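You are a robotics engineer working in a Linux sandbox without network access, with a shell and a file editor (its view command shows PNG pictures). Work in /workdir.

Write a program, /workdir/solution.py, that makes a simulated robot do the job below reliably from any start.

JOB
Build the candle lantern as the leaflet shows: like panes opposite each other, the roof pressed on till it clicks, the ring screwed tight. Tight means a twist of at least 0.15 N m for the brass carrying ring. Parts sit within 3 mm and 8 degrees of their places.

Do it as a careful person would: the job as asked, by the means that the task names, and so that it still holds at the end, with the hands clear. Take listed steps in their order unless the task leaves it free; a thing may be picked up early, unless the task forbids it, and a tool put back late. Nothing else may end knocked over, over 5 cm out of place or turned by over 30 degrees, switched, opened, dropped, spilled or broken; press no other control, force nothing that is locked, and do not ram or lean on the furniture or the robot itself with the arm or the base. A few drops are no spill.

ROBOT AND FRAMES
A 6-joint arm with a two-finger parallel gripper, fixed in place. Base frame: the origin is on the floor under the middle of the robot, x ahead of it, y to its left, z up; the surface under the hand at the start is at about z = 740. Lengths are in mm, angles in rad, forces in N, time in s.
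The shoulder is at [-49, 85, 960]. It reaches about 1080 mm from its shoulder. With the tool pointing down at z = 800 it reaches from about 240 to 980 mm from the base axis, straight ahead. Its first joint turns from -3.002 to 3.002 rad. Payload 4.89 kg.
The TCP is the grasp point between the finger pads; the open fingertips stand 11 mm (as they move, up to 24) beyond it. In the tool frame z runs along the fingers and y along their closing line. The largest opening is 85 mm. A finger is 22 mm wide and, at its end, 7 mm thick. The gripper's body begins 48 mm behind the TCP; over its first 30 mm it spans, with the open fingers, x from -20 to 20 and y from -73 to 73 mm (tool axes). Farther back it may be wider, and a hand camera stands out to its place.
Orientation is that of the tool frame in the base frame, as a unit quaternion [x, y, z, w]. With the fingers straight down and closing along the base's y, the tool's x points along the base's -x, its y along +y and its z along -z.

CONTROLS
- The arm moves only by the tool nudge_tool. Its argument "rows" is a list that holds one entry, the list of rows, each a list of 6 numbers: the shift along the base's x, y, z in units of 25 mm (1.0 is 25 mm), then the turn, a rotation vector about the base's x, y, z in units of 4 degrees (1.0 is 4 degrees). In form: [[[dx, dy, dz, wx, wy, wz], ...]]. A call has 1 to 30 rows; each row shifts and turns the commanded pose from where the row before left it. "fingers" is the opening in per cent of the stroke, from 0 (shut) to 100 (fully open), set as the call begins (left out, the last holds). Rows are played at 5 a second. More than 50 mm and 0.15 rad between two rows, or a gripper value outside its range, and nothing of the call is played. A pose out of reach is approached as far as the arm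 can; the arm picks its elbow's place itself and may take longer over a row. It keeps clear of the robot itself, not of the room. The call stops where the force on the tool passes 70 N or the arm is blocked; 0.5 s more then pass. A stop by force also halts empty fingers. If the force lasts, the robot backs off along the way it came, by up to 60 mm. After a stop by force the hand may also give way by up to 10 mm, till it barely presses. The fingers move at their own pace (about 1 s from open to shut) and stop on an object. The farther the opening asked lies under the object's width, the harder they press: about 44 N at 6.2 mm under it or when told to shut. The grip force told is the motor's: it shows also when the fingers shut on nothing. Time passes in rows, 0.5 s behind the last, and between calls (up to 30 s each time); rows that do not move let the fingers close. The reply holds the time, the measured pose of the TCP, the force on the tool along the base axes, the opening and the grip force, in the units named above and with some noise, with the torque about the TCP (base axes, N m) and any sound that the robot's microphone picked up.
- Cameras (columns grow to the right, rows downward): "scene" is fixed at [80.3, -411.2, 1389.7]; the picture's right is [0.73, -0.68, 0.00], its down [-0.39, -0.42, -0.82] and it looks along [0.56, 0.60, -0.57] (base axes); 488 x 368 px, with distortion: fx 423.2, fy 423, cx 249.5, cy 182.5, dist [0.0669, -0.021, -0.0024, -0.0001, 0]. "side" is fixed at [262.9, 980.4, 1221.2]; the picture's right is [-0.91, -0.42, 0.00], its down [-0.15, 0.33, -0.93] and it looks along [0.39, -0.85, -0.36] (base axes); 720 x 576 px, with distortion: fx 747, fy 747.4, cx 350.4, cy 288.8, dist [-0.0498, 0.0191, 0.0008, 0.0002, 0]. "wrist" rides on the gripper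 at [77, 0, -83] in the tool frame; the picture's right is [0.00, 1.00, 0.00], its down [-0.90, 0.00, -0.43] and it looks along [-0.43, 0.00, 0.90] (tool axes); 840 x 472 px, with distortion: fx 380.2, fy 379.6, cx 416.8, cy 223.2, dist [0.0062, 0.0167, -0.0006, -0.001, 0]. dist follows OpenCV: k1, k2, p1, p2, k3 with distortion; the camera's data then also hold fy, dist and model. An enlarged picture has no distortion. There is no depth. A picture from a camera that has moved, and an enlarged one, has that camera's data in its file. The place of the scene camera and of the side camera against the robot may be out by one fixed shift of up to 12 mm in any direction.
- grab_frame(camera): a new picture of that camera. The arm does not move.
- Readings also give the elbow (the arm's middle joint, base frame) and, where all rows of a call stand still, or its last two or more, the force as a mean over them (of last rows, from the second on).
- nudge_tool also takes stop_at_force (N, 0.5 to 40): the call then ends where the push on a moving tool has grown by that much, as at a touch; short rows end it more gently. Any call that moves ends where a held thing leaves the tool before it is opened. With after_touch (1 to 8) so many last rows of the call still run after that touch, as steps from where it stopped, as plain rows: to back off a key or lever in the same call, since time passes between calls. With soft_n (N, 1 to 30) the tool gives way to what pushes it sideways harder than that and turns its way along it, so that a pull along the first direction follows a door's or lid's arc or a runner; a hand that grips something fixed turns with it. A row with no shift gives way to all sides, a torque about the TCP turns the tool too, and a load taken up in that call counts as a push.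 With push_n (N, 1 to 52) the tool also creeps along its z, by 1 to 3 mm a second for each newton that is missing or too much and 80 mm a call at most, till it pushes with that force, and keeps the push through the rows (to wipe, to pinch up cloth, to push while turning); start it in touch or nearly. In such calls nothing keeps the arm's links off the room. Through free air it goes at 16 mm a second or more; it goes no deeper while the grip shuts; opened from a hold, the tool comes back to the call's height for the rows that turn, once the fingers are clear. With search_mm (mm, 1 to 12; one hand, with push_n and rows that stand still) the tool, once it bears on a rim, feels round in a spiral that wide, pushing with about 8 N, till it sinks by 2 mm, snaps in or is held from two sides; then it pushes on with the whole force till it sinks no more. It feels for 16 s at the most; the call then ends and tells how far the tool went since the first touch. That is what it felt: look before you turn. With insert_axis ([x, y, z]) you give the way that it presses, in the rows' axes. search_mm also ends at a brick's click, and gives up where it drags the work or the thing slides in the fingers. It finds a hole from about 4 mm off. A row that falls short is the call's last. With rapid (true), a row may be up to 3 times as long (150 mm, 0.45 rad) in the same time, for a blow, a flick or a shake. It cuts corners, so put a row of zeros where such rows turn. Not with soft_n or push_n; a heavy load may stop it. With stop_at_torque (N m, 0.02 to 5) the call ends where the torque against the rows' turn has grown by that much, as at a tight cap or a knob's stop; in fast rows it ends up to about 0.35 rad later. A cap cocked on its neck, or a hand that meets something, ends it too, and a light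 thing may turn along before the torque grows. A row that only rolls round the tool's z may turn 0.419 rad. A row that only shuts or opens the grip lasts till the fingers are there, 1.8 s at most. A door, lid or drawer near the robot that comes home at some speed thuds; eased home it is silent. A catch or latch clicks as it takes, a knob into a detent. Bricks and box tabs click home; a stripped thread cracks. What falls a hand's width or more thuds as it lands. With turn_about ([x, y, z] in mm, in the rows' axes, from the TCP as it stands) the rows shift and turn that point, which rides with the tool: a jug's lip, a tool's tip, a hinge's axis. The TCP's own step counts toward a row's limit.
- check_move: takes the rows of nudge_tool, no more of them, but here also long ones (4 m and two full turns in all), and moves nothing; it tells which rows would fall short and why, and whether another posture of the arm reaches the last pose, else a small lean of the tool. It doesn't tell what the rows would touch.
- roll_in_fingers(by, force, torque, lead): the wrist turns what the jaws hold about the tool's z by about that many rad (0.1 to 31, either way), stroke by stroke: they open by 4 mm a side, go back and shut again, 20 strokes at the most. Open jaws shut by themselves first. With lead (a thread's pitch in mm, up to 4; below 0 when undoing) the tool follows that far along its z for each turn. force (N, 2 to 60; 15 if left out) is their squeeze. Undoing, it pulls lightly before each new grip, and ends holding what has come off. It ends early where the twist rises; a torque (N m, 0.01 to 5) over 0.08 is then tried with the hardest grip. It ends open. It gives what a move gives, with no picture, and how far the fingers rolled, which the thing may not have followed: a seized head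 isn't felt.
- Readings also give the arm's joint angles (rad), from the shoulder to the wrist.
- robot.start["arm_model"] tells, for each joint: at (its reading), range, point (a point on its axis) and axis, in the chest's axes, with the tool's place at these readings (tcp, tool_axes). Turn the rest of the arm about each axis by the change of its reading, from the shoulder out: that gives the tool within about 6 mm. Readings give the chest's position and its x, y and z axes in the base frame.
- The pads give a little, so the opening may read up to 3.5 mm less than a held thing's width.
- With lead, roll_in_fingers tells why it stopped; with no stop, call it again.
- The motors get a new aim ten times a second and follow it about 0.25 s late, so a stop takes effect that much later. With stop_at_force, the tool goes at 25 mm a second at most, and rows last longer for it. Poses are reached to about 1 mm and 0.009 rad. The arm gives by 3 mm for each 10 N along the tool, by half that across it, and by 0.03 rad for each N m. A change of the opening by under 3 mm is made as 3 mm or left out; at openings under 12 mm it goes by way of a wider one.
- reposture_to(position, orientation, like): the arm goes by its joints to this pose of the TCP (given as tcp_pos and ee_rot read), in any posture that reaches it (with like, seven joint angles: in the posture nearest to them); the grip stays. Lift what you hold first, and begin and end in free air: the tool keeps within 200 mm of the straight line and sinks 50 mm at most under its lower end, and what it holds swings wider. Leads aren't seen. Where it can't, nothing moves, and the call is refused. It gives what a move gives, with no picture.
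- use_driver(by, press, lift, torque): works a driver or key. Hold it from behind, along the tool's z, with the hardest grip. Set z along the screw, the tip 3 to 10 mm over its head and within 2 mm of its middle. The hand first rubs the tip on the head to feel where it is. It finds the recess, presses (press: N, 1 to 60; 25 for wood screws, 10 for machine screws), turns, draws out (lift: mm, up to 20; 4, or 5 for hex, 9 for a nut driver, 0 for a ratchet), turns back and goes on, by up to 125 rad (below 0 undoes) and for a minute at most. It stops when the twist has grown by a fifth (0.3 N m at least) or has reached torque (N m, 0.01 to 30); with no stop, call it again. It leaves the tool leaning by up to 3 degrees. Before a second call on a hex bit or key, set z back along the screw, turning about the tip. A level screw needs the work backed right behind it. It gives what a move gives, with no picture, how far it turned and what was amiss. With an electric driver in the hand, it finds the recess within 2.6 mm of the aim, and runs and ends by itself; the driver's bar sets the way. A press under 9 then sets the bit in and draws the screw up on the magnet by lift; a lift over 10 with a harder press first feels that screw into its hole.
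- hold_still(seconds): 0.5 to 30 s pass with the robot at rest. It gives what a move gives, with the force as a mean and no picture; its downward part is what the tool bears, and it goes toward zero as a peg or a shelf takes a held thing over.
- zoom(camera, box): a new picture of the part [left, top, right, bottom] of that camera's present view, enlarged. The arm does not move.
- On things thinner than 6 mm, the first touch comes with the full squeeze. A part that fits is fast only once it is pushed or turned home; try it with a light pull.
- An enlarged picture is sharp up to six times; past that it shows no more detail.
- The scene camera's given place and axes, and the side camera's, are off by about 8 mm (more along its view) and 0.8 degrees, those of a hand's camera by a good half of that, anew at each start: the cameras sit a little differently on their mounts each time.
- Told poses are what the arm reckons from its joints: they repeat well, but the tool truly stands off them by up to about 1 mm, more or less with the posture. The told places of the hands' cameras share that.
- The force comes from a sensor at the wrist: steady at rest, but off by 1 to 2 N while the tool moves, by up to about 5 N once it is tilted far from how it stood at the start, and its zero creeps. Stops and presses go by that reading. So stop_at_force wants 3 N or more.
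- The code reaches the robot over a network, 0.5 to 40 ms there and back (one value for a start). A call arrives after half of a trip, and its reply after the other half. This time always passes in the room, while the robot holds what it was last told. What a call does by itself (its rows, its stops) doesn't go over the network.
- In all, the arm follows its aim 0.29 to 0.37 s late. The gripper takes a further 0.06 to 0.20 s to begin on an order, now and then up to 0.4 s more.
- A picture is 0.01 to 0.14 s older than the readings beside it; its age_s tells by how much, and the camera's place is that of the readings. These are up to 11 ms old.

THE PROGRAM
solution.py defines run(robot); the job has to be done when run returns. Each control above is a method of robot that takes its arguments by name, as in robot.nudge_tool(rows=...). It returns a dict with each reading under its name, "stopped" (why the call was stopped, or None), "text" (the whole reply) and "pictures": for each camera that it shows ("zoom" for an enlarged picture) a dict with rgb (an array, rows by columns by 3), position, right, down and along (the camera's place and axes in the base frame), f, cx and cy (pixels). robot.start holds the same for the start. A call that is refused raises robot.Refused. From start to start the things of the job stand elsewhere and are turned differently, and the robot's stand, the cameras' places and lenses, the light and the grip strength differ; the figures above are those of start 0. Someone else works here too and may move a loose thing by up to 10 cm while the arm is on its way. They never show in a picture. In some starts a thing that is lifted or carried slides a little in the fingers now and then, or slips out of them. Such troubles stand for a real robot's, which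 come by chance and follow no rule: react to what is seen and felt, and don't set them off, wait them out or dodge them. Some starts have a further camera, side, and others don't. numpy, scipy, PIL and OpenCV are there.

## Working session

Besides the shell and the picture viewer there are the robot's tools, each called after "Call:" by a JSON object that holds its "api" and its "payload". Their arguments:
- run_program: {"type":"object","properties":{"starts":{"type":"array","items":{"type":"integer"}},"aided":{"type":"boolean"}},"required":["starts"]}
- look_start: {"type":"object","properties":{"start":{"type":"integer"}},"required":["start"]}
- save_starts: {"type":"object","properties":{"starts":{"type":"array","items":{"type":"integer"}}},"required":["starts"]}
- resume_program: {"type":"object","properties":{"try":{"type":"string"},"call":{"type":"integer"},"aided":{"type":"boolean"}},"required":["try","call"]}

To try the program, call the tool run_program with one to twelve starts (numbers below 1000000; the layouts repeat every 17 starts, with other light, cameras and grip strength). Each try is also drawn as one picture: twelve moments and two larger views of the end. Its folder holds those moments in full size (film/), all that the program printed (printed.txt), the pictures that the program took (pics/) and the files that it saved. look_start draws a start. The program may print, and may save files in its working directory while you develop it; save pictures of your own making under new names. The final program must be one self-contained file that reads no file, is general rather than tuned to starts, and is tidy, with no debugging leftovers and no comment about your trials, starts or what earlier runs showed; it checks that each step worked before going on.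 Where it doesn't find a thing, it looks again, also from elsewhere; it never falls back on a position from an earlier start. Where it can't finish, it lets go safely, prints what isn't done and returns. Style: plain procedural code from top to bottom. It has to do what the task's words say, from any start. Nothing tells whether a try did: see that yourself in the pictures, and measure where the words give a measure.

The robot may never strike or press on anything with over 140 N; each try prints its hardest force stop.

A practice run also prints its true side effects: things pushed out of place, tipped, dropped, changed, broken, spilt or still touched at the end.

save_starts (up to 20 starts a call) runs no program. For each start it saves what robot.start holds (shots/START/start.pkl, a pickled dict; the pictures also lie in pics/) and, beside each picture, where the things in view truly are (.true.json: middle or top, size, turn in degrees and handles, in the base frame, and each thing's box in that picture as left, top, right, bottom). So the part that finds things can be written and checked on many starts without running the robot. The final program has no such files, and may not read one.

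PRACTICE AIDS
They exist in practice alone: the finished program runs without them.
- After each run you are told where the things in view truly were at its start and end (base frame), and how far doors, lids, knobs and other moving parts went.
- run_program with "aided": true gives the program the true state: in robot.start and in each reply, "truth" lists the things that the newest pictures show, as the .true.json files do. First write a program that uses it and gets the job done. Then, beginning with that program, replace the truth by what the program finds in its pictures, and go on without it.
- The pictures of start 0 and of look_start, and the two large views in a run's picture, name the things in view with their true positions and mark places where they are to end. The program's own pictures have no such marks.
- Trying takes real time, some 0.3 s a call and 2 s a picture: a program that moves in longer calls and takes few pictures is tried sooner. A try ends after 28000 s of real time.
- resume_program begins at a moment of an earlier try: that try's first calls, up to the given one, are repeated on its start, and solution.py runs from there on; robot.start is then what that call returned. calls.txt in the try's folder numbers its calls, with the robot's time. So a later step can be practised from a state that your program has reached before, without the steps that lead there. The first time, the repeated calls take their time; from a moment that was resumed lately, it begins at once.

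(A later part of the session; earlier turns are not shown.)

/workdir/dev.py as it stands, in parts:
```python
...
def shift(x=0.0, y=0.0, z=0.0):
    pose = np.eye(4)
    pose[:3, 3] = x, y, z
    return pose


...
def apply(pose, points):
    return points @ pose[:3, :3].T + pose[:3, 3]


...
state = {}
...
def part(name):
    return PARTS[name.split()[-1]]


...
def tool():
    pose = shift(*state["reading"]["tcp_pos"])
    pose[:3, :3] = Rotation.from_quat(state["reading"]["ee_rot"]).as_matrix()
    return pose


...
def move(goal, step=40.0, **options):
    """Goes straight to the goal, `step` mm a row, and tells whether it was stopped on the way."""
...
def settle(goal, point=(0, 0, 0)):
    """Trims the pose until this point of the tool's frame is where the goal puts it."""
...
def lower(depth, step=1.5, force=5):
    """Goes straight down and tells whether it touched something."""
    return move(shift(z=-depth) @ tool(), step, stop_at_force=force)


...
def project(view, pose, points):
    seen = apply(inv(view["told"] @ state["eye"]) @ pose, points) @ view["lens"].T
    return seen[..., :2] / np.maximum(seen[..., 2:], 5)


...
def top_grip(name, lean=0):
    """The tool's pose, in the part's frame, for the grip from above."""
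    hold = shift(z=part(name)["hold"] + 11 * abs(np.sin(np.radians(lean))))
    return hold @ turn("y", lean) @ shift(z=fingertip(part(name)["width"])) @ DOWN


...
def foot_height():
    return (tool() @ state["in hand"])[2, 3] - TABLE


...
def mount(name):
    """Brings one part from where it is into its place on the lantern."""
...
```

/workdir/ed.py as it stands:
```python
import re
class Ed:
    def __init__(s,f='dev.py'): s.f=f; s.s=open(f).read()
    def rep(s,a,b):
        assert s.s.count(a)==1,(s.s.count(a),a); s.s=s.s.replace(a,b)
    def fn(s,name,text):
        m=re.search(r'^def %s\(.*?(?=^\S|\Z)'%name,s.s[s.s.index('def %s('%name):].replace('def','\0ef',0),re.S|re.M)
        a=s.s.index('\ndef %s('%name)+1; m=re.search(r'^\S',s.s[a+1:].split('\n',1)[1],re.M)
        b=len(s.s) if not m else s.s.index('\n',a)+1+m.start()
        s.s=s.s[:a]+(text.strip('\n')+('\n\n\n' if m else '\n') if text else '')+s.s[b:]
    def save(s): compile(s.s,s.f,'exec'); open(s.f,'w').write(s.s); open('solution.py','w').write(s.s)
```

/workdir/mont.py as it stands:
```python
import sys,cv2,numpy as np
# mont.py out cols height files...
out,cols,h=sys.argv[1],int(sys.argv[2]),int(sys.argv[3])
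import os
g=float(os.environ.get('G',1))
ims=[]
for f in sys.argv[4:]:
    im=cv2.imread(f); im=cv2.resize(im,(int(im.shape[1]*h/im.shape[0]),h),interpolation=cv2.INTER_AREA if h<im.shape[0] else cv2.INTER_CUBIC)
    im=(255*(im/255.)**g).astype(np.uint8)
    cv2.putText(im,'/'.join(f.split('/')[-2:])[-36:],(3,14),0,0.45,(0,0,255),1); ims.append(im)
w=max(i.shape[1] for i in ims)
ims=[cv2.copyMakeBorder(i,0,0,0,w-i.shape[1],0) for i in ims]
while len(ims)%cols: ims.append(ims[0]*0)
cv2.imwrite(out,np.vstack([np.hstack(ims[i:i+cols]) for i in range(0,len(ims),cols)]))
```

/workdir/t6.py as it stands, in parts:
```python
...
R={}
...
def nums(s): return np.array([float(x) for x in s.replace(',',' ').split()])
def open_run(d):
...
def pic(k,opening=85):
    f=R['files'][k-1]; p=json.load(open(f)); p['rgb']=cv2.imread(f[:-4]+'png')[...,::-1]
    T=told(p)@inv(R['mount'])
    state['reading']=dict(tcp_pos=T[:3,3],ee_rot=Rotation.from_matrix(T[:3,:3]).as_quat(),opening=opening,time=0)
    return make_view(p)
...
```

```bash
cd /workdir; awk '$1>290 && $1<480' runs/022_start44/log.txt | grep -v -E 'slot|^ *[0-9.]+ +\[' | cut -c1-170; for f in runs/021_start44 runs/018_start27; do echo $f; grep -A12 'grip first green' $f/log.txt | cut -c1-150; done; rm -f v/a.png; python3 mont.py v/a.png 3 330 runs/022_start44/d06[3-6]* runs/022_start44/d07[2-4]*  runs/022_start44/d07[6]* runs/022_start44/film/06*
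```

```text
 290.7   lantern [-0.  -0.  -0.4] yaw -0.1 tilt 0.0 0.98 d063
 295.7    settle 3 [ 0.2  0.3 -0.3] [-0.3 -0.   0. ]
 308.2   down first green pane (0, 0) True 12.4 [0.6, -0.1, 1.3]
 308.2   hold edge [-0.  -0.1  2.6] yaw 0.0 tilt 0.0 support 0.89 d064
 315.6   hold edge [-0.   0.3  0.8] yaw -0.0 tilt 0.0 support 0.86 d065
 317.0   lantern [ 0.1 -0.3 -0.2] yaw 0.0 tilt 0.0 0.98 d066
 319.7    settle 1 [ 0.1  0.3 -0.1] [-0.1 -0.1  0.4]
 330.0   down first green pane (0, 0) True 15.76 [-0.3, 0.2, 2.0]
 330.0   hold edge [ 0.  -0.3  0.7] yaw 0.0 tilt 0.0 support 0.89 d067
 337.4   hold edge [-0.   0.2  0.5] yaw -0.0 tilt 0.0 support 0.91 d068
 338.8   lantern [-0.3  0.1 -0.3] yaw 0.0 tilt 0.0 0.97 d069
 344.8    settle 4 [-0.4 -0.1  0. ] [-0.  -0.3  0.3]
 355.0   down first green pane (0, 0) True 17.06 [-0.3, -0.3, 1.2]
 355.0   hold edge [-0.  -0.2  0.4] yaw 0.0 tilt 0.0 support 0.86 d070
 362.4   hold edge [ 0.  -0.1  0.5] yaw 0.0 tilt 0.0 support 0.85 d071
 363.8   lantern [-0.1  0.  -0.3] yaw -0.0 tilt 0.0 0.97 d072
 373.2    settle 7 [ 0.1 -0.4 -0. ] [0.  1.2 0.1]
 383.0   down first green pane (1.5, 0) True 17.83 [-6.8, 1.9, 0.7]
 383.0   hold edge [-0.   0.1  0.3] yaw -0.0 tilt 0.0 support 0.88 d073
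 390.2   hold edge [-0.  -0.1  1.1] yaw 0.0 tilt 0.0 support 0.84 d074
 391.7 SETBACK the hand met something on its way
 402.2   set down [640.3 557.1 783.1] yaw -13.1 tilt 0.2 35.06
 408.5 examine lantern [769.  304.2 740. ] yaw 44.9 tilt 0.0 [0.96, 0.96] d075
 411.0 examine rack [634.3 537.9 740. ] yaw -13.2 tilt 0.0 [0.9, 0.62, 0.9] d076
 411.0 grip first green pane [638.7 557.4 856.4] yaw -13.2 tilt 180.0 113.72 0
 417.6   there edge [-0.6  0.1  0. ] 0.99 d079
 423.7    settle 3 [-0.1  0.2 -1.1] [ 0.2 -0.4 -0.1]
 423.7   there edge [-0.3  0.1  0. ] 0.97 d080
 425.5   shut 2.7 [  0.4   0.5 109.5] yaw 0.1 tilt 175.8 [-0.2, 0.0, 0.3]
 432.6   hold edge [-0.   0.3  0.5] yaw -0.0 tilt 0.0 support 1.0 d081
 433.9   lantern [ 0.3  0.  -0.4] yaw -0.1 tilt 0.0 0.97 d082
 440.0    settle 4 [ 0.3 -0.4  0.2] [-0.   0.3  0.1]
 453.8   down first green pane (0, 0) True 0.57 [0.0, -0.1, 1.1]
 453.8   lantern [-0.2 -0.7  0.2] yaw 0.3 tilt 0.0 0.96 d083
 457.5   there edge [ 0.6  0.1 -0. ] 0.97 d084
 460.1 examine lantern [768.8 304.1 740. ] yaw 44.8 tilt 0.0 [0.97, 0.97] d085
 462.6 examine rack [634.4 538.  740. ] yaw -13.2 tilt 0.0 [0.92, 0.66, 0.92] d086
 462.6 grip second green pane [648.1 596.4 856.4] yaw -13.3 tilt 180.0 140.18 0
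 469.2   there edge [-0.9 -0.   0. ] 0.98 d089
 477.7    settle 5 [-0.5 -0.1  0.3] [ 0.1 -0.   0.1]
 477.7   there edge [-0.2 -0.2  0. ] 0.89 d090
 479.5   shut 2.7 [  0.3  -0.2 108.1] yaw -0.3 tilt 179.9 [0.3, -0.1, 0.5]
runs/021_start44
 276.4 grip first green pane [648.2 596.3 856.4] yaw -13.3 tilt 180.0 138.01 0
 283.1   there edge [-0.7  0.4  0. ] 0.86 d062
 291.6    settle 5 [-0.3 -0.3 -0.3] [ 0.2 -0.   0.4]
 291.6   there edge [-0.2 -0.3  0. ] 0.99 d063
 293.4   shut 2.7 [  0.   -0.3 108.7] yaw -0.5 tilt 179.7 [0.4, 0.3, 0.6]
 300.7   hold edge [-0.   0.2  0.4] yaw -0.0 tilt 0.0 support 1.0 d064
 302.1   lantern [-0.1  0.  -0.1] yaw -0.0 tilt 0.0 0.98 d065
 305.9    settle 2 [-0.2  0.3 -0.1] [ 0.2 -0.1 -0.1]
 319.8   down first green pane (0, 0) True 0.34 [0.2, -0.1, 1.1]
 319.8   lantern [ 0.2 -0.5  0.1] yaw -0.1 tilt 0.0 0.96 d066
 323.5   there edge [ 1.   0.1 -0. ] 0.99 d067
 326.1 examine lantern [768.8 305.8 740. ] yaw 43.7 tilt 0.0 [0.95, 0.95] d068
 328.6 examine rack [634.4 538.  740. ] yaw 166.8 tilt 0.0 [0.89, 0.85, 0.89] d069
runs/018_start27
 310.7 grip first green pane [648.  597.2 856.4] yaw -13.3 tilt 180.0 138.4 0
 317.0   there edge [0. 0. 0.] 0.99 d068
 328.5    settle 7 [-0.4 -0.8 -0.1] [-0.3 -0.2  0.2]
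 328.5   there edge [-0.3  0.1  0. ] 0.99 d069
 330.2   shut 2.7 [  0.2  -1.2 108.5] yaw -0.3 tilt 179.7 [-0.1, -0.5, 0.3]
 337.3   hold edge [ 0.   0.2 -0.1] yaw -0.0 tilt 0.0 support 0.95 d070
 338.6   lantern [ 0.6 -0.  -0.4] yaw -0.0 tilt 0.0 0.91 d071
 343.1    settle 3 [ 0.1 -0.1  0.1] [-0.1 -0.   0.3]
 356.9   down first green pane (0, 0) True -0.02 [0.3, -0.7, 0.8]
 356.9   lantern [-0.3 -0.4 -0.3] yaw 0.0 tilt 0.0 0.71 d072
 360.5   there edge [ 0.9  0.5 -0. ] 0.99 d073
 363.0 examine lantern [768.8 306.6 740. ] yaw 43.7 tilt 0.0 [0.96, 0.96] d074
 365.4 examine rack [633.9 538.6 740. ] yaw 166.8 tilt 0.0 [0.88, 0.91, 0.91] d075
```

View /workdir/v/a.png

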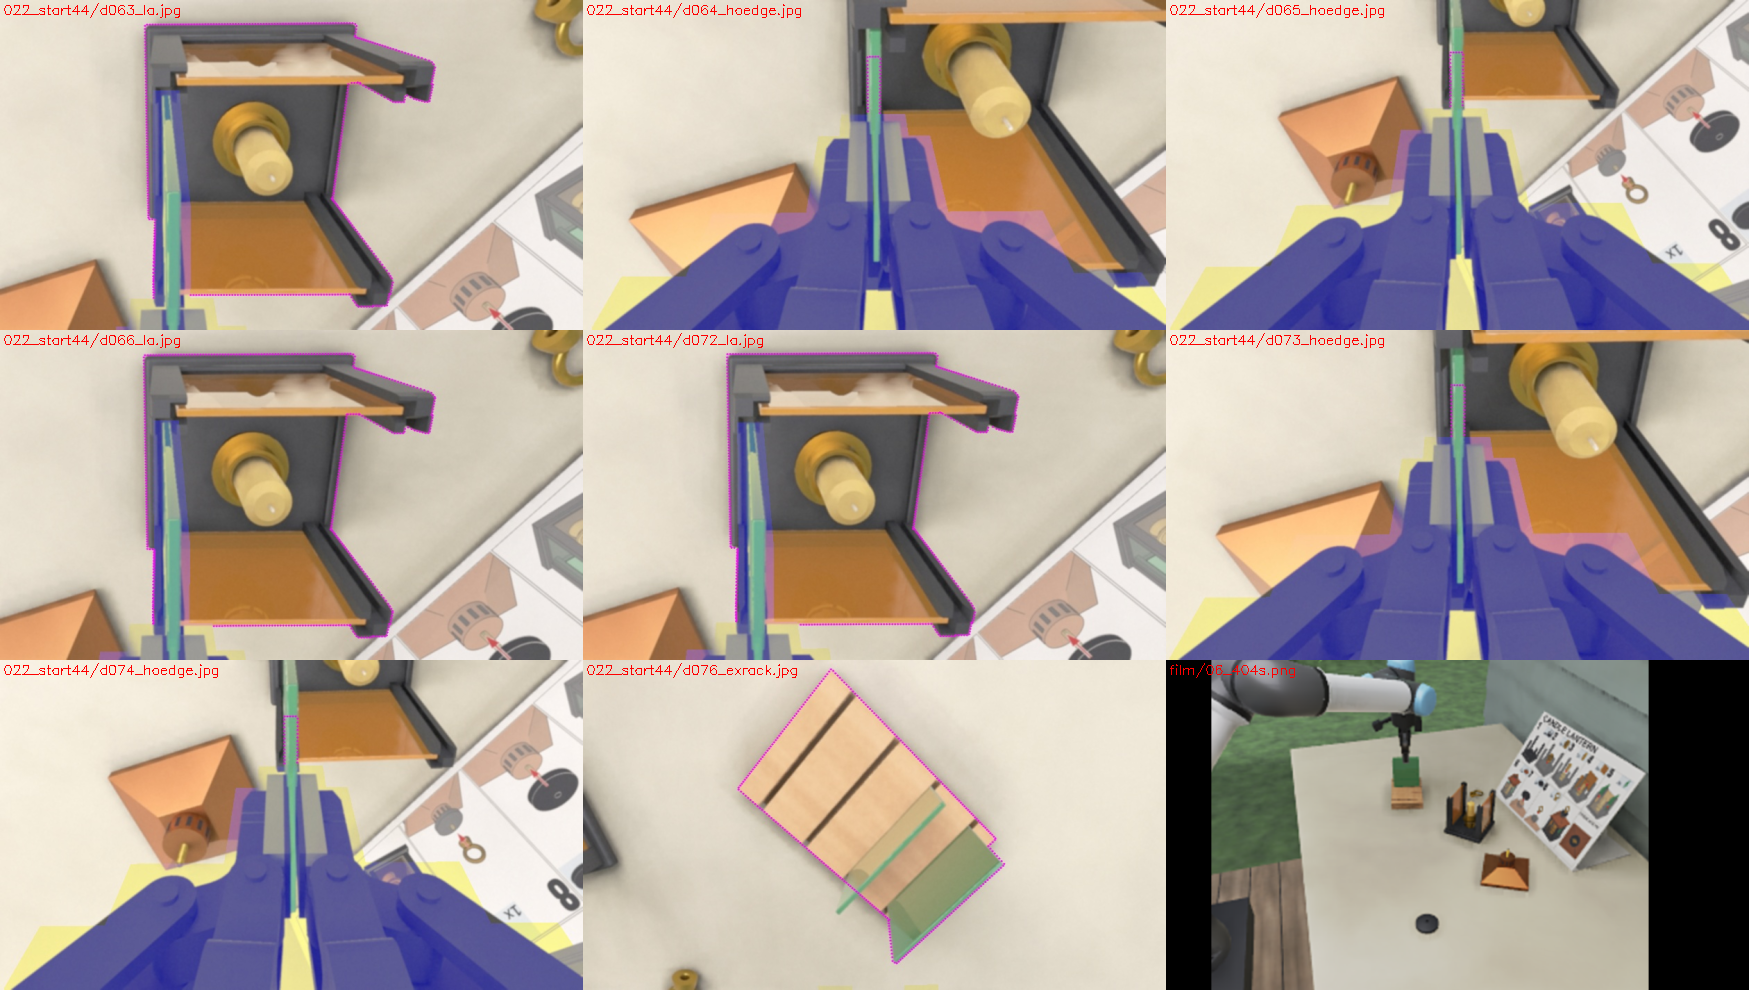

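```bash
cd /workdir; cat t6.py; awk '$1>270 && $1<291' runs/022_start44/log.txt | cut -c1-150 | tail -7; grep -h 'hold edge' runs/0{16,18,21,22}*/log.txt | sed 's/.*edge \[//; s/\].*//' | awk '{print $3}' | sort -n | tr '\n' ' '; echo; grep -h -E 'hold (cup|candle|roof|cowl|ring)' runs/0{16,18,21,22}*/log.txt | sed 's/.*hold //; s/\[//; s/\].*//' | awk '$4<-1.5 || $4>1.5{print $1, $4}' | tr '\n' ';'
```

```text
"""offline: views of a run's pictures. open_run(dir) sets eye/table colour; pic(k) gives k-th picture taken by the program (1-based)"""
import json, glob, re, os, io
import dev
from dev import *
dev.log=lambda *a: None
dev.draw0=dev.draw
dev.draw=lambda *a: ''
R={}
def told(p):
    T=shift(*p['position']); T[:3,:3]=Rotation.from_matrix(np.c_[p['right'],p['down'],p['along']]).as_matrix(); return T
def nums(s): return np.array([float(x) for x in s.replace(',',' ').split()])
def open_run(d):
    state.clear(); state.update(eye=np.eye(4),held=None,places={},shoulder=np.array([60,0,960.]),contents={'lantern':{},'rack':{f'{y} pane':shift(0,y,8) for y in (-60,-20,20,60)}}); state['eye error']=5
    L=open(d+'/log.txt').read(); R['log']=L
    state['table colour']=nums(re.search(r'table \[(.*?)\]',L).group(1))
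    m=re.search(r'calibrated .* tilt \S+ \S+ \[(.*?)\] \[(.*?)\]',L)
    if m: state['eye']=twist(np.r_[nums(m.group(1)),nums(m.group(2))/10]); state['eye error']=0.7
    R['files']=[f for f in sorted(glob.glob(d+'/pics/*.json'),key=lambda f:int(os.path.basename(f).split('_')[0])) if '/000_' not in f and 'true' not in f]
    M=shift(76.8,0.9,-83.7); M[:3,:3]=Rotation.from_matrix(np.c_[[0.0018,1,-0.0005],[-0.9021,0.0014,-0.4315],[-0.4315,0.0012,0.9021]]).as_matrix()
    R['mount']=pickle.load(open(d+'/mount.pkl','rb')) if os.path.exists(d+'/mount.pkl') else M
def pic(k,opening=85):
    f=R['files'][k-1]; p=json.load(open(f)); p['rgb']=cv2.imread(f[:-4]+'png')[...,::-1]
    T=told(p)@inv(R['mount'])
    state['reading']=dict(tcp_pos=T[:3,3],ee_rot=Rotation.from_matrix(T[:3,:3]).as_quat(),opening=opening,time=0)
    return make_view(p)
def pose_of(line):
    m=re.search(r'\[(.*?)\] yaw (\S+) tilt (\S+)',line); return shift(*nums(m.group(1)))@turn('z',float(m.group(2)))@turn('y',float(m.group(3)))
def show(view,items):
    im=(255*(view['rgb'][...,::-1]/255.)**0.7).astype(np.uint8).copy()
    for shape,T in items:
        for u in outline(view,shape,T)[1]: cv2.circle(im,tuple(np.round(u*16).astype(int)),14,(255,0,255),-1,cv2.LINE_AA,4)
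    return im
def sheet(ims,cols=3,h=330,f='v/a.png'):
    ims=[cv2.resize(i,(int(h*840/472),h),interpolation=cv2.INTER_AREA) for i in ims]; ims+=[np.zeros_like(ims[0])]*(-len(ims)%cols)
    cv2.imwrite(f,np.vstack([np.hstack(ims[k:k+cols]) for k in range(0,len(ims),cols)]))
def index_of(d,dn):
    """old runs: the picture number of an overlay"""
    ov=cv2.resize(cv2.imread(glob.glob(d+'/'+dn+'_*')[0])[...,1],(84,47),interpolation=cv2.INTER_AREA).astype(float)
    if R.get('thumbs_of')!=d:
        R['thumbs_of']=d; R['thumbs']=[255*(cv2.resize(cv2.imread(f[:-4]+'png')[...,1],(84,47),interpolation=cv2.INTER_AREA)/255.)**.7 for f in R['files']]
    return 1+int(np.argmin([abs(t-ov).mean() for t in R['thumbs']]))
 276.2   there edge [-0.2  0.2  0. ] 0.93 d060
 280.3    settle 1 [-0.1  0.1 -0.1] [-0.2 -0.3 -0. ]
 280.3   there edge [-0.3 -0.2  0. ] 0.9 d061
 282.1   shut 2.7 [  0.2  -0.4 108.5] yaw -0.1 tilt 179.6 [0.0, -0.2, 1.4]
 289.1   hold edge [ 0.  -0.3  1.8] yaw 0.0 tilt 0.0 support 0.85 d062
 290.7   lantern [-0.  -0.  -0.4] yaw -0.1 tilt 0.0 0.98 d063
-5.2 -5. -4.9 -4.3 -4.2 -3.7 -3.3 -2.8 -2.7 -2.7 -2.3 -2.1 -2.1 -2. -2. -2. -1.7 -1.6 -1.6 -1.4 -1.4 -1.3 -1.2 -1.2 -1.1 -1.1 -1.1 -1. -1. -1. -1. -0.9 -0.8 -0.7 -0.7 -0.7 -0.7 -0.7 -0.6 -0.6 -0.5 -0.5 -0.5 -0.5 -0.4 -0.3 -0.3 -0.3 -0.3 -0.3 -0.3 -0.2 -0.2 -0.1 -0.1 -0.1 -0.1 -0.1 -0.1 -0.1 -0. -0. -0. -0. -0. 0. 0. 0. 0.1 0.1 0.1 0.1 0.1 0.1 0.2 0.2 0.2 0.3 0.3 0.4 0.4 0.4 0.4 0.4 0.5 0.5 0.5 0.5 0.5 0.5 0.6 0.6 0.6 0.6 0.7 0.7 0.8 0.8 0.8 0.8 0.8 0.9 0.9 0.9 0.9 0.9 1.1 1.1 1.1 1.1 1.1 1.1 1.3 1.4 1.4 1.5 1.5 1.5 1.5 1.6 1.7 1.7 1.7 1.8 1.8 2. 2.1 2.2 2.5 2.5 2.6 2.6 2.7 2.7 2.8 3.5 4.2 
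roof -2.1;ring -5.3;ring -10.5;cup -3.6;roof -1.7;
```

```bash
cd /workdir; cat > t11.py <<'EOF'
from t6 import *
strips=[];res=[]
for d in sorted(glob.glob('runs/018*')+glob.glob('runs/02[12]*')+glob.glob('runs/016*')):
    if not os.path.exists(d+'/mount.pkl'): continue
    open_run(d); L=R['log'].split('\n')
    for i,l in enumerate(L):
        if 'hold edge' in l and 'shut' in ''.join(L[i-2:i]):
            sh=[x for x in L[i-2:i] if 'shut' in x][0]; p=nums(re.search(r'\[(.*?)\]',sh).group(1)); tilt=float(re.search(r'tilt (\S+)',sh).group(1))
            g=[x for x in L[:i] if ' grip ' in x][-1]; lean=int(g.split()[-1])
            H=inv(top_grip('pane',lean)); H[[0,2],3]=p[[0,2]]
            c=nums(re.search(r'\[(.*?)\]',l).group(1))
            dn=[x for x in L[i:i+8] if ' down ' in x]
            true=float(re.search(r'(True|False) (\S+)',dn[0]).group(2))-c[2] if dn else np.nan
            v=pic(int(l.split()[-1][1:]),2.7); E=tool()@H@shift(0,c[1],0)
            slides=np.arange(16,-5,-0.25)
            end=min((-43,43),key=lambda x:apply(H,np.array([x,0,104.]))[0])
            px=project(v,E,np.array([[(end,y,104-s) for s in slides] for y in np.linspace(-4,4,17)])).astype(np.float32)
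            im=cv2.remap(v['rgb'],px[...,0],px[...,1],cv2.INTER_LINEAR,borderMode=cv2.BORDER_REPLICATE)
            line=im[8]; ch=norm(line[4:]-line[:-4],axis=1)
            est=slides[2:-2][ch.argmax()]; 
            k=int(np.argmax(ch>0.4*ch.max())); k+=ch[k:k+5].argmax(); est2=slides[2+k]
            res.append((true,est,est2,ch.max(),lean))
            im=cv2.resize(im[...,::-1].astype(np.uint8),None,fx=2,fy=2,interpolation=cv2.INTER_NEAREST); im=np.vstack([im,np.full((14,im.shape[1],3),255,np.uint8)])
            cv2.putText(im,'%s %.1f %.1f L%d'%(d[-2:],true,est2,lean),(0,45),0,0.38,(0,0,0)); strips.append(im)
res=np.array(res); print(len(res)); 
for k in (1,2): print(np.sort(res[:,k]-res[:,0]).round(1))
print(np.sort(res[:,3])[:10])
strips+=[strips[0]*0]*(-len(strips)%8)
cv2.imwrite('v/a.png',np.vstack([np.hstack(strips[k:k+8]) for k in range(0,len(strips),8)]))
EOF
rm -f v/a.png; python3 t11.py
```

```text
129
[-6.4 -5.9 -5.8 -4.6 -4.6 -4.2 -3.9 -3.5 -3.4 -3.4 -3.  -2.9 -2.8 -2.8 -2.8 -2.5 -2.5 -2.  -1.8 -1.7 -1.2 -1.1 -0.9 -0.6 -0.4 -0.4 -0.3 -0.2 -0.2 -0.2 -0.  -0.   0.1  0.1  0.1  0.1  0.2  0.2  0.3
  0.3  0.4  0.4  0.4  0.4  0.4  0.4  0.4  0.4  0.4  0.4  0.4  0.4  0.5  0.5  0.5  0.5  0.5  0.5  0.5  0.5  0.6  0.6  0.6  0.6  0.6  0.6  0.6  0.6  0.6  0.6  0.6  0.7  0.7  0.7  0.7  0.7  0.7  0.7
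  0.8  0.8  0.8  0.8  0.8  0.8  0.8  0.9  0.9  0.9  0.9  0.9  1.   1.   1.   1.   1.   1.   1.   1.   1.   1.   1.1  1.1  1.1  1.1  1.1  1.1  1.2  1.2  1.2  1.3  1.3  1.4  1.4  1.5  1.5  1.6  1.6
  1.9  6.5  6.7  6.8  7.   7.3  7.7  7.9  8.8  9.1  9.2  9.4]
[-6.4 -5.8 -4.6 -3.5 -3.  -2.8 -2.5 -1.8 -1.4 -1.2 -0.4 -0.2 -0.2 -0.  -0.   0.1  0.1  0.1  0.1  0.2  0.3  0.4  0.4  0.4  0.4  0.4  0.4  0.4  0.4  0.5  0.5  0.5  0.5  0.5  0.5  0.5  0.6  0.6  0.6
  0.6  0.6  0.6  0.6  0.6  0.6  0.6  0.6  0.6  0.6  0.6  0.7  0.7  0.7  0.7  0.7  0.7  0.7  0.8  0.8  0.8  0.8  0.8  0.8  0.8  0.9  0.9  0.9  0.9  0.9  1.   1.   1.   1.   1.   1.   1.   1.   1.
  1.   1.1  1.1  1.1  1.1  1.1  1.2  1.2  1.2  1.3  1.3  1.4  1.4  1.4  1.5  1.5  1.6  1.6  1.6  1.9  2.   3.2  3.7  4.4  4.7  4.8  5.8  6.1  6.5  6.7  6.8  7.   7.3  7.3  7.7  7.9  7.9  8.8  8.8
  9.1  9.2  9.2  9.4  9.4  9.6  9.8  9.8 10.1 12.1 14.1 15.5]
[67.8 70.9 73.1 74.4 75.9 79.7 83.7 86.5 89.9 90.2]
```

View /workdir/v/a.png

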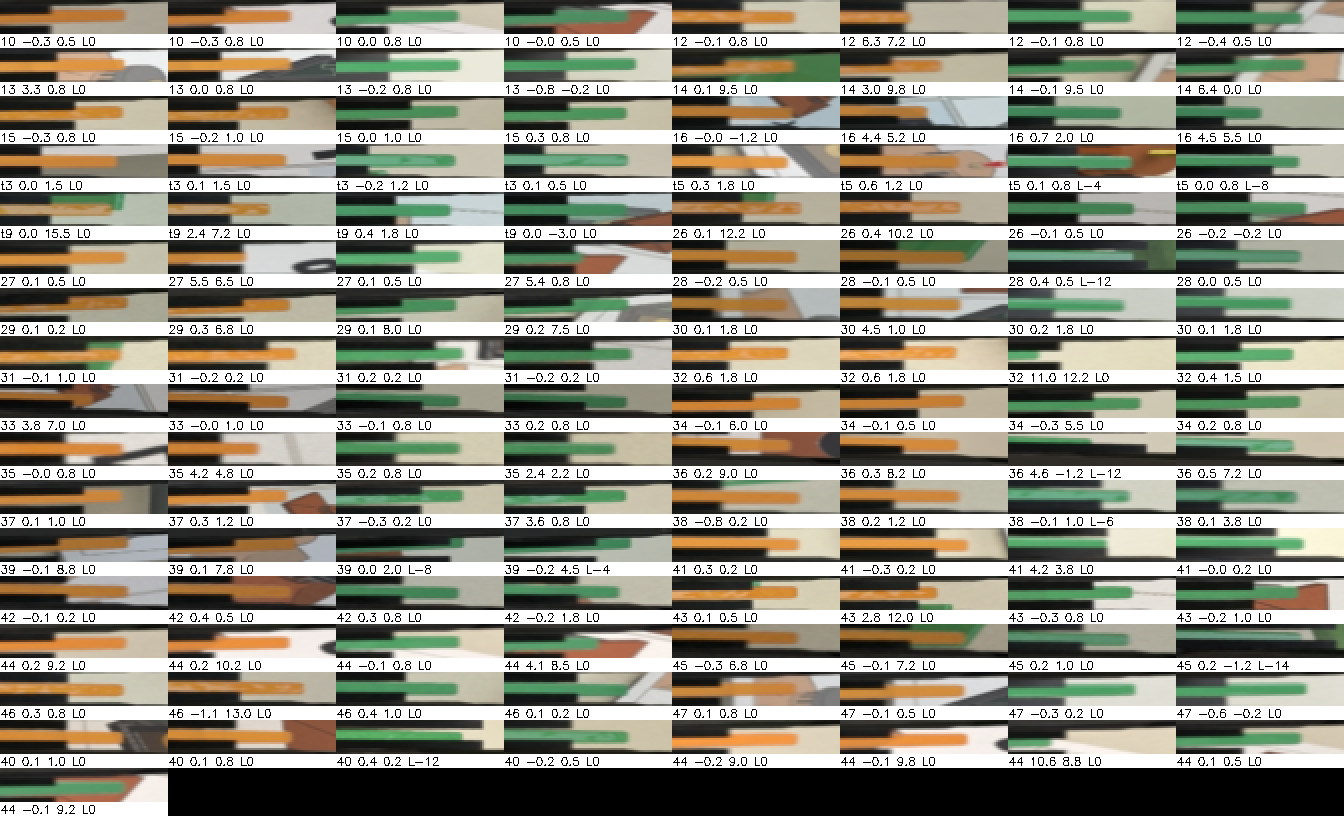

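```bash
cd /workdir; python3 - <<'EOF'
s=open('t11.py').read()
s=s.replace("slides=np.arange(16,-5,-0.25)","slides=np.arange(20,-4,-0.25)")
s=s.replace("line=im[8];","yy=np.convolve(np.ptp(im[:,:8],axis=2).sum(1),np.ones(3),'same').argmax(); line=im[yy];")
s=s.replace("for k in (1,2):","print(res[abs(res[:,1]-res[:,0]-0.8)>1.5])\nfor k in (1,):")
open('t11.py','w').write(s)
EOF
python3 t11.py
```

```text
129
[[ -0.   -2.   -2.  190.4   0. ]
 [  3.3  -3.2   0.5 152.7   0. ]
 [  6.4   0.2   0.2  89.6   0. ]
 [ -0.   -2.   -2.  156.3   0. ]
 [  0.1  -2.2   1.5 194.6   0. ]
 [  0.6  -2.8   1.2  73.1   0. ]
 [  0.   -3.   -3.  110.8   0. ]
 [  5.4   1.    1.  181.3   0. ]
 [  0.1  19.2  19.2  25.2   0. ]
 [  0.3   9.2  18.5  28.3   0. ]
 [  0.1   7.5   9.5  37.7   0. ]
 [  4.5   1.    1.  137.9   0. ]
 [  0.2  -1.5   0.2 266.6   0. ]
 [  3.8   2.2   2.2 157.9   0. ]
 [ -0.   -2.    0.8 146.6   0. ]
 [  0.2  -2.5   1.5  90.6   0. ]
 [  0.1  -2.5   1.  108.9   0. ]
 [  0.3  -3.2   0.8 152.5   0. ]
 [  3.6   1.   12.8 112.4   0. ]
 [ -0.1   8.5   8.5  96.3   0. ]
 [  0.1  -1.2  -1.2 113.5   0. ]
 [  0.    8.    8.  117.5  -8. ]
 [ -0.2   6.5  10.2  28.4  -4. ]
 [ -0.2  -3.    1.  210.6   0. ]
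 [  0.2  -3.    1.  289.6   0. ]
 [  4.1  -1.5  -1.5 201.3   0. ]
 [ -0.1  -1.    0.5  93.4   0. ]
 [  0.2  -1.    0.5 162.3 -14. ]
 [ -0.1  -2.    0.5 187.5   0. ]
 [ -0.1  -3.2   0.2 275.3   0. ]]
[-6.5 -6.1 -5.6 -4.4 -3.6 -3.5 -3.4 -3.2 -3.2 -3.  -2.8 -2.7 -2.6 -2.6 -2.3 -2.  -2.  -2.  -1.9 -1.7 -1.6 -1.3 -1.2 -0.9 -0.7 -0.6 -0.4 -0.4 -0.2 -0.2 -0.2 -0.1 -0.  -0.   0.1  0.1  0.2  0.3  0.3
  0.3  0.4  0.4  0.4  0.4  0.4  0.4  0.4  0.4  0.4  0.4  0.5  0.5  0.5  0.5  0.5  0.6  0.6  0.6  0.6  0.6  0.6  0.6  0.6  0.6  0.6  0.6  0.6  0.7  0.7  0.7  0.7  0.7  0.7  0.7  0.7  0.7  0.7  0.8
  0.8  0.8  0.8  0.8  0.8  0.8  0.8  0.8  0.9  0.9  0.9  0.9  1.   1.   1.   1.   1.   1.   1.   1.   1.   1.   1.1  1.1  1.1  1.1  1.1  1.2  1.2  1.2  1.3  1.3  1.3  1.3  1.3  1.3  1.4  1.4  1.4
  1.4  1.5  1.5  1.6  1.6  1.9  6.7  7.4  8.   8.6  9.  19.1]
[25.2 28.3 28.4 37.7 39.6 46.5 55.9 64.2 67.9 71.8]
```

```bash
cd /workdir; cat > p2.py <<'EOF'
from ed import Ed
e=Ed()
e.rep('''# mouth, bears, seat: the foot's height where it meets its place, where it bears on it, and when home.
''','''# mouth, bears, seat: the foot's height where it meets its place, where it bears on it, and when home.
# slack: how far from that height the touch may come, since a part can slide in the fingers.
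''')
e.rep('''play=(0.7, 0.5, 8, 0, 0.7, 0), mouth=28, bears=14, seat=14),''','''play=(0.7, 0.5, 8, 0, 0.7, 0),
                mouth=28, bears=14, seat=14, slack=7),''')
e.rep('''play=(1, 0.5, 8, 0, 1.5, 0), mouth=54, bears=38, seat=38),''','''play=(1, 0.5, 8, 0, 1.5, 0),
                   mouth=54, bears=38, seat=38, slack=7),''')
e.rep('''grips=180, mouth=122, bears=14, seat=14),''','''grips=180, mouth=128, bears=14, seat=14, slack=20),''')
e.rep('''play=(0, 1, 8, 0, 0, 0.3)''','''play=(0, 1, 0, 0, 0, 0.3)''')
e.rep('''play=(2.5, 1, 8, 0.4, 2.5, 6), mouth=122, bears=116, seat=114),''','''play=(2.5, 1, 8, 0.4, 2.5, 6),
                 mouth=122, bears=116, seat=114, slack=4.5),''')
e.rep('''play=(0.7, 0.5, 8, 0, 0.7, 0), mouth=194, bears=172, seat=172),''','''play=(0.7, 0.5, 8, 0, 0.7, 0),
                 mouth=194, bears=172, seat=172, slack=7),''')
e.rep('''play=(2, 3, 8, 5, 4, 2), mouth=194, bears=191.3, seat=185),''','''play=(2, 3, 8, 5, 4, 2),
                 mouth=194, bears=191.3, seat=185, slack=2),''')
e.rep('''    mouth, bears = part(name)["mouth"], part(name)["bears"]
    slack = min(0.75 * (mouth - bears), 7)
''','''    mouth, bears, slack = (part(name)[key] for key in ("mouth", "bears", "slack"))
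''')
e.rep('''        if not touched and foot_height() > bears + 12:
            touched = lower(foot_height() - bears - 10, 3, 10)''','''        if not touched and foot_height() > bears + 20:
            touched = lower(foot_height() - bears - 14, 3, 10)''')
e.rep('''    slides, reach = ((0,), 5) if name == "edge" else ((0, 4, 8, 12, -4), 2)
''','''    slides = (0, 4, 8, 12, -4) if play[2] else (0,)
''')
e.rep('''play, (reach, reach, 1.2, 0.8))''','''play, (2, 2, 1.2, 0.8))''')
e.rep('''    if not move(shift(z=20) @ goal, 4, stop_at_force=5):
        settle(shift(z=20) @ goal, state["in hand"][:3, 3])
        lower(30, 1, 4)''','''    if not move(shift(z=25) @ goal, 4, stop_at_force=5):
        settle(shift(z=25) @ goal, state["in hand"][:3, 3])
        lower(35, 1, 4)''')
e.save()
EOF
python3 p2.py; python3 -c "import solution"
```

```text
(no output)
```

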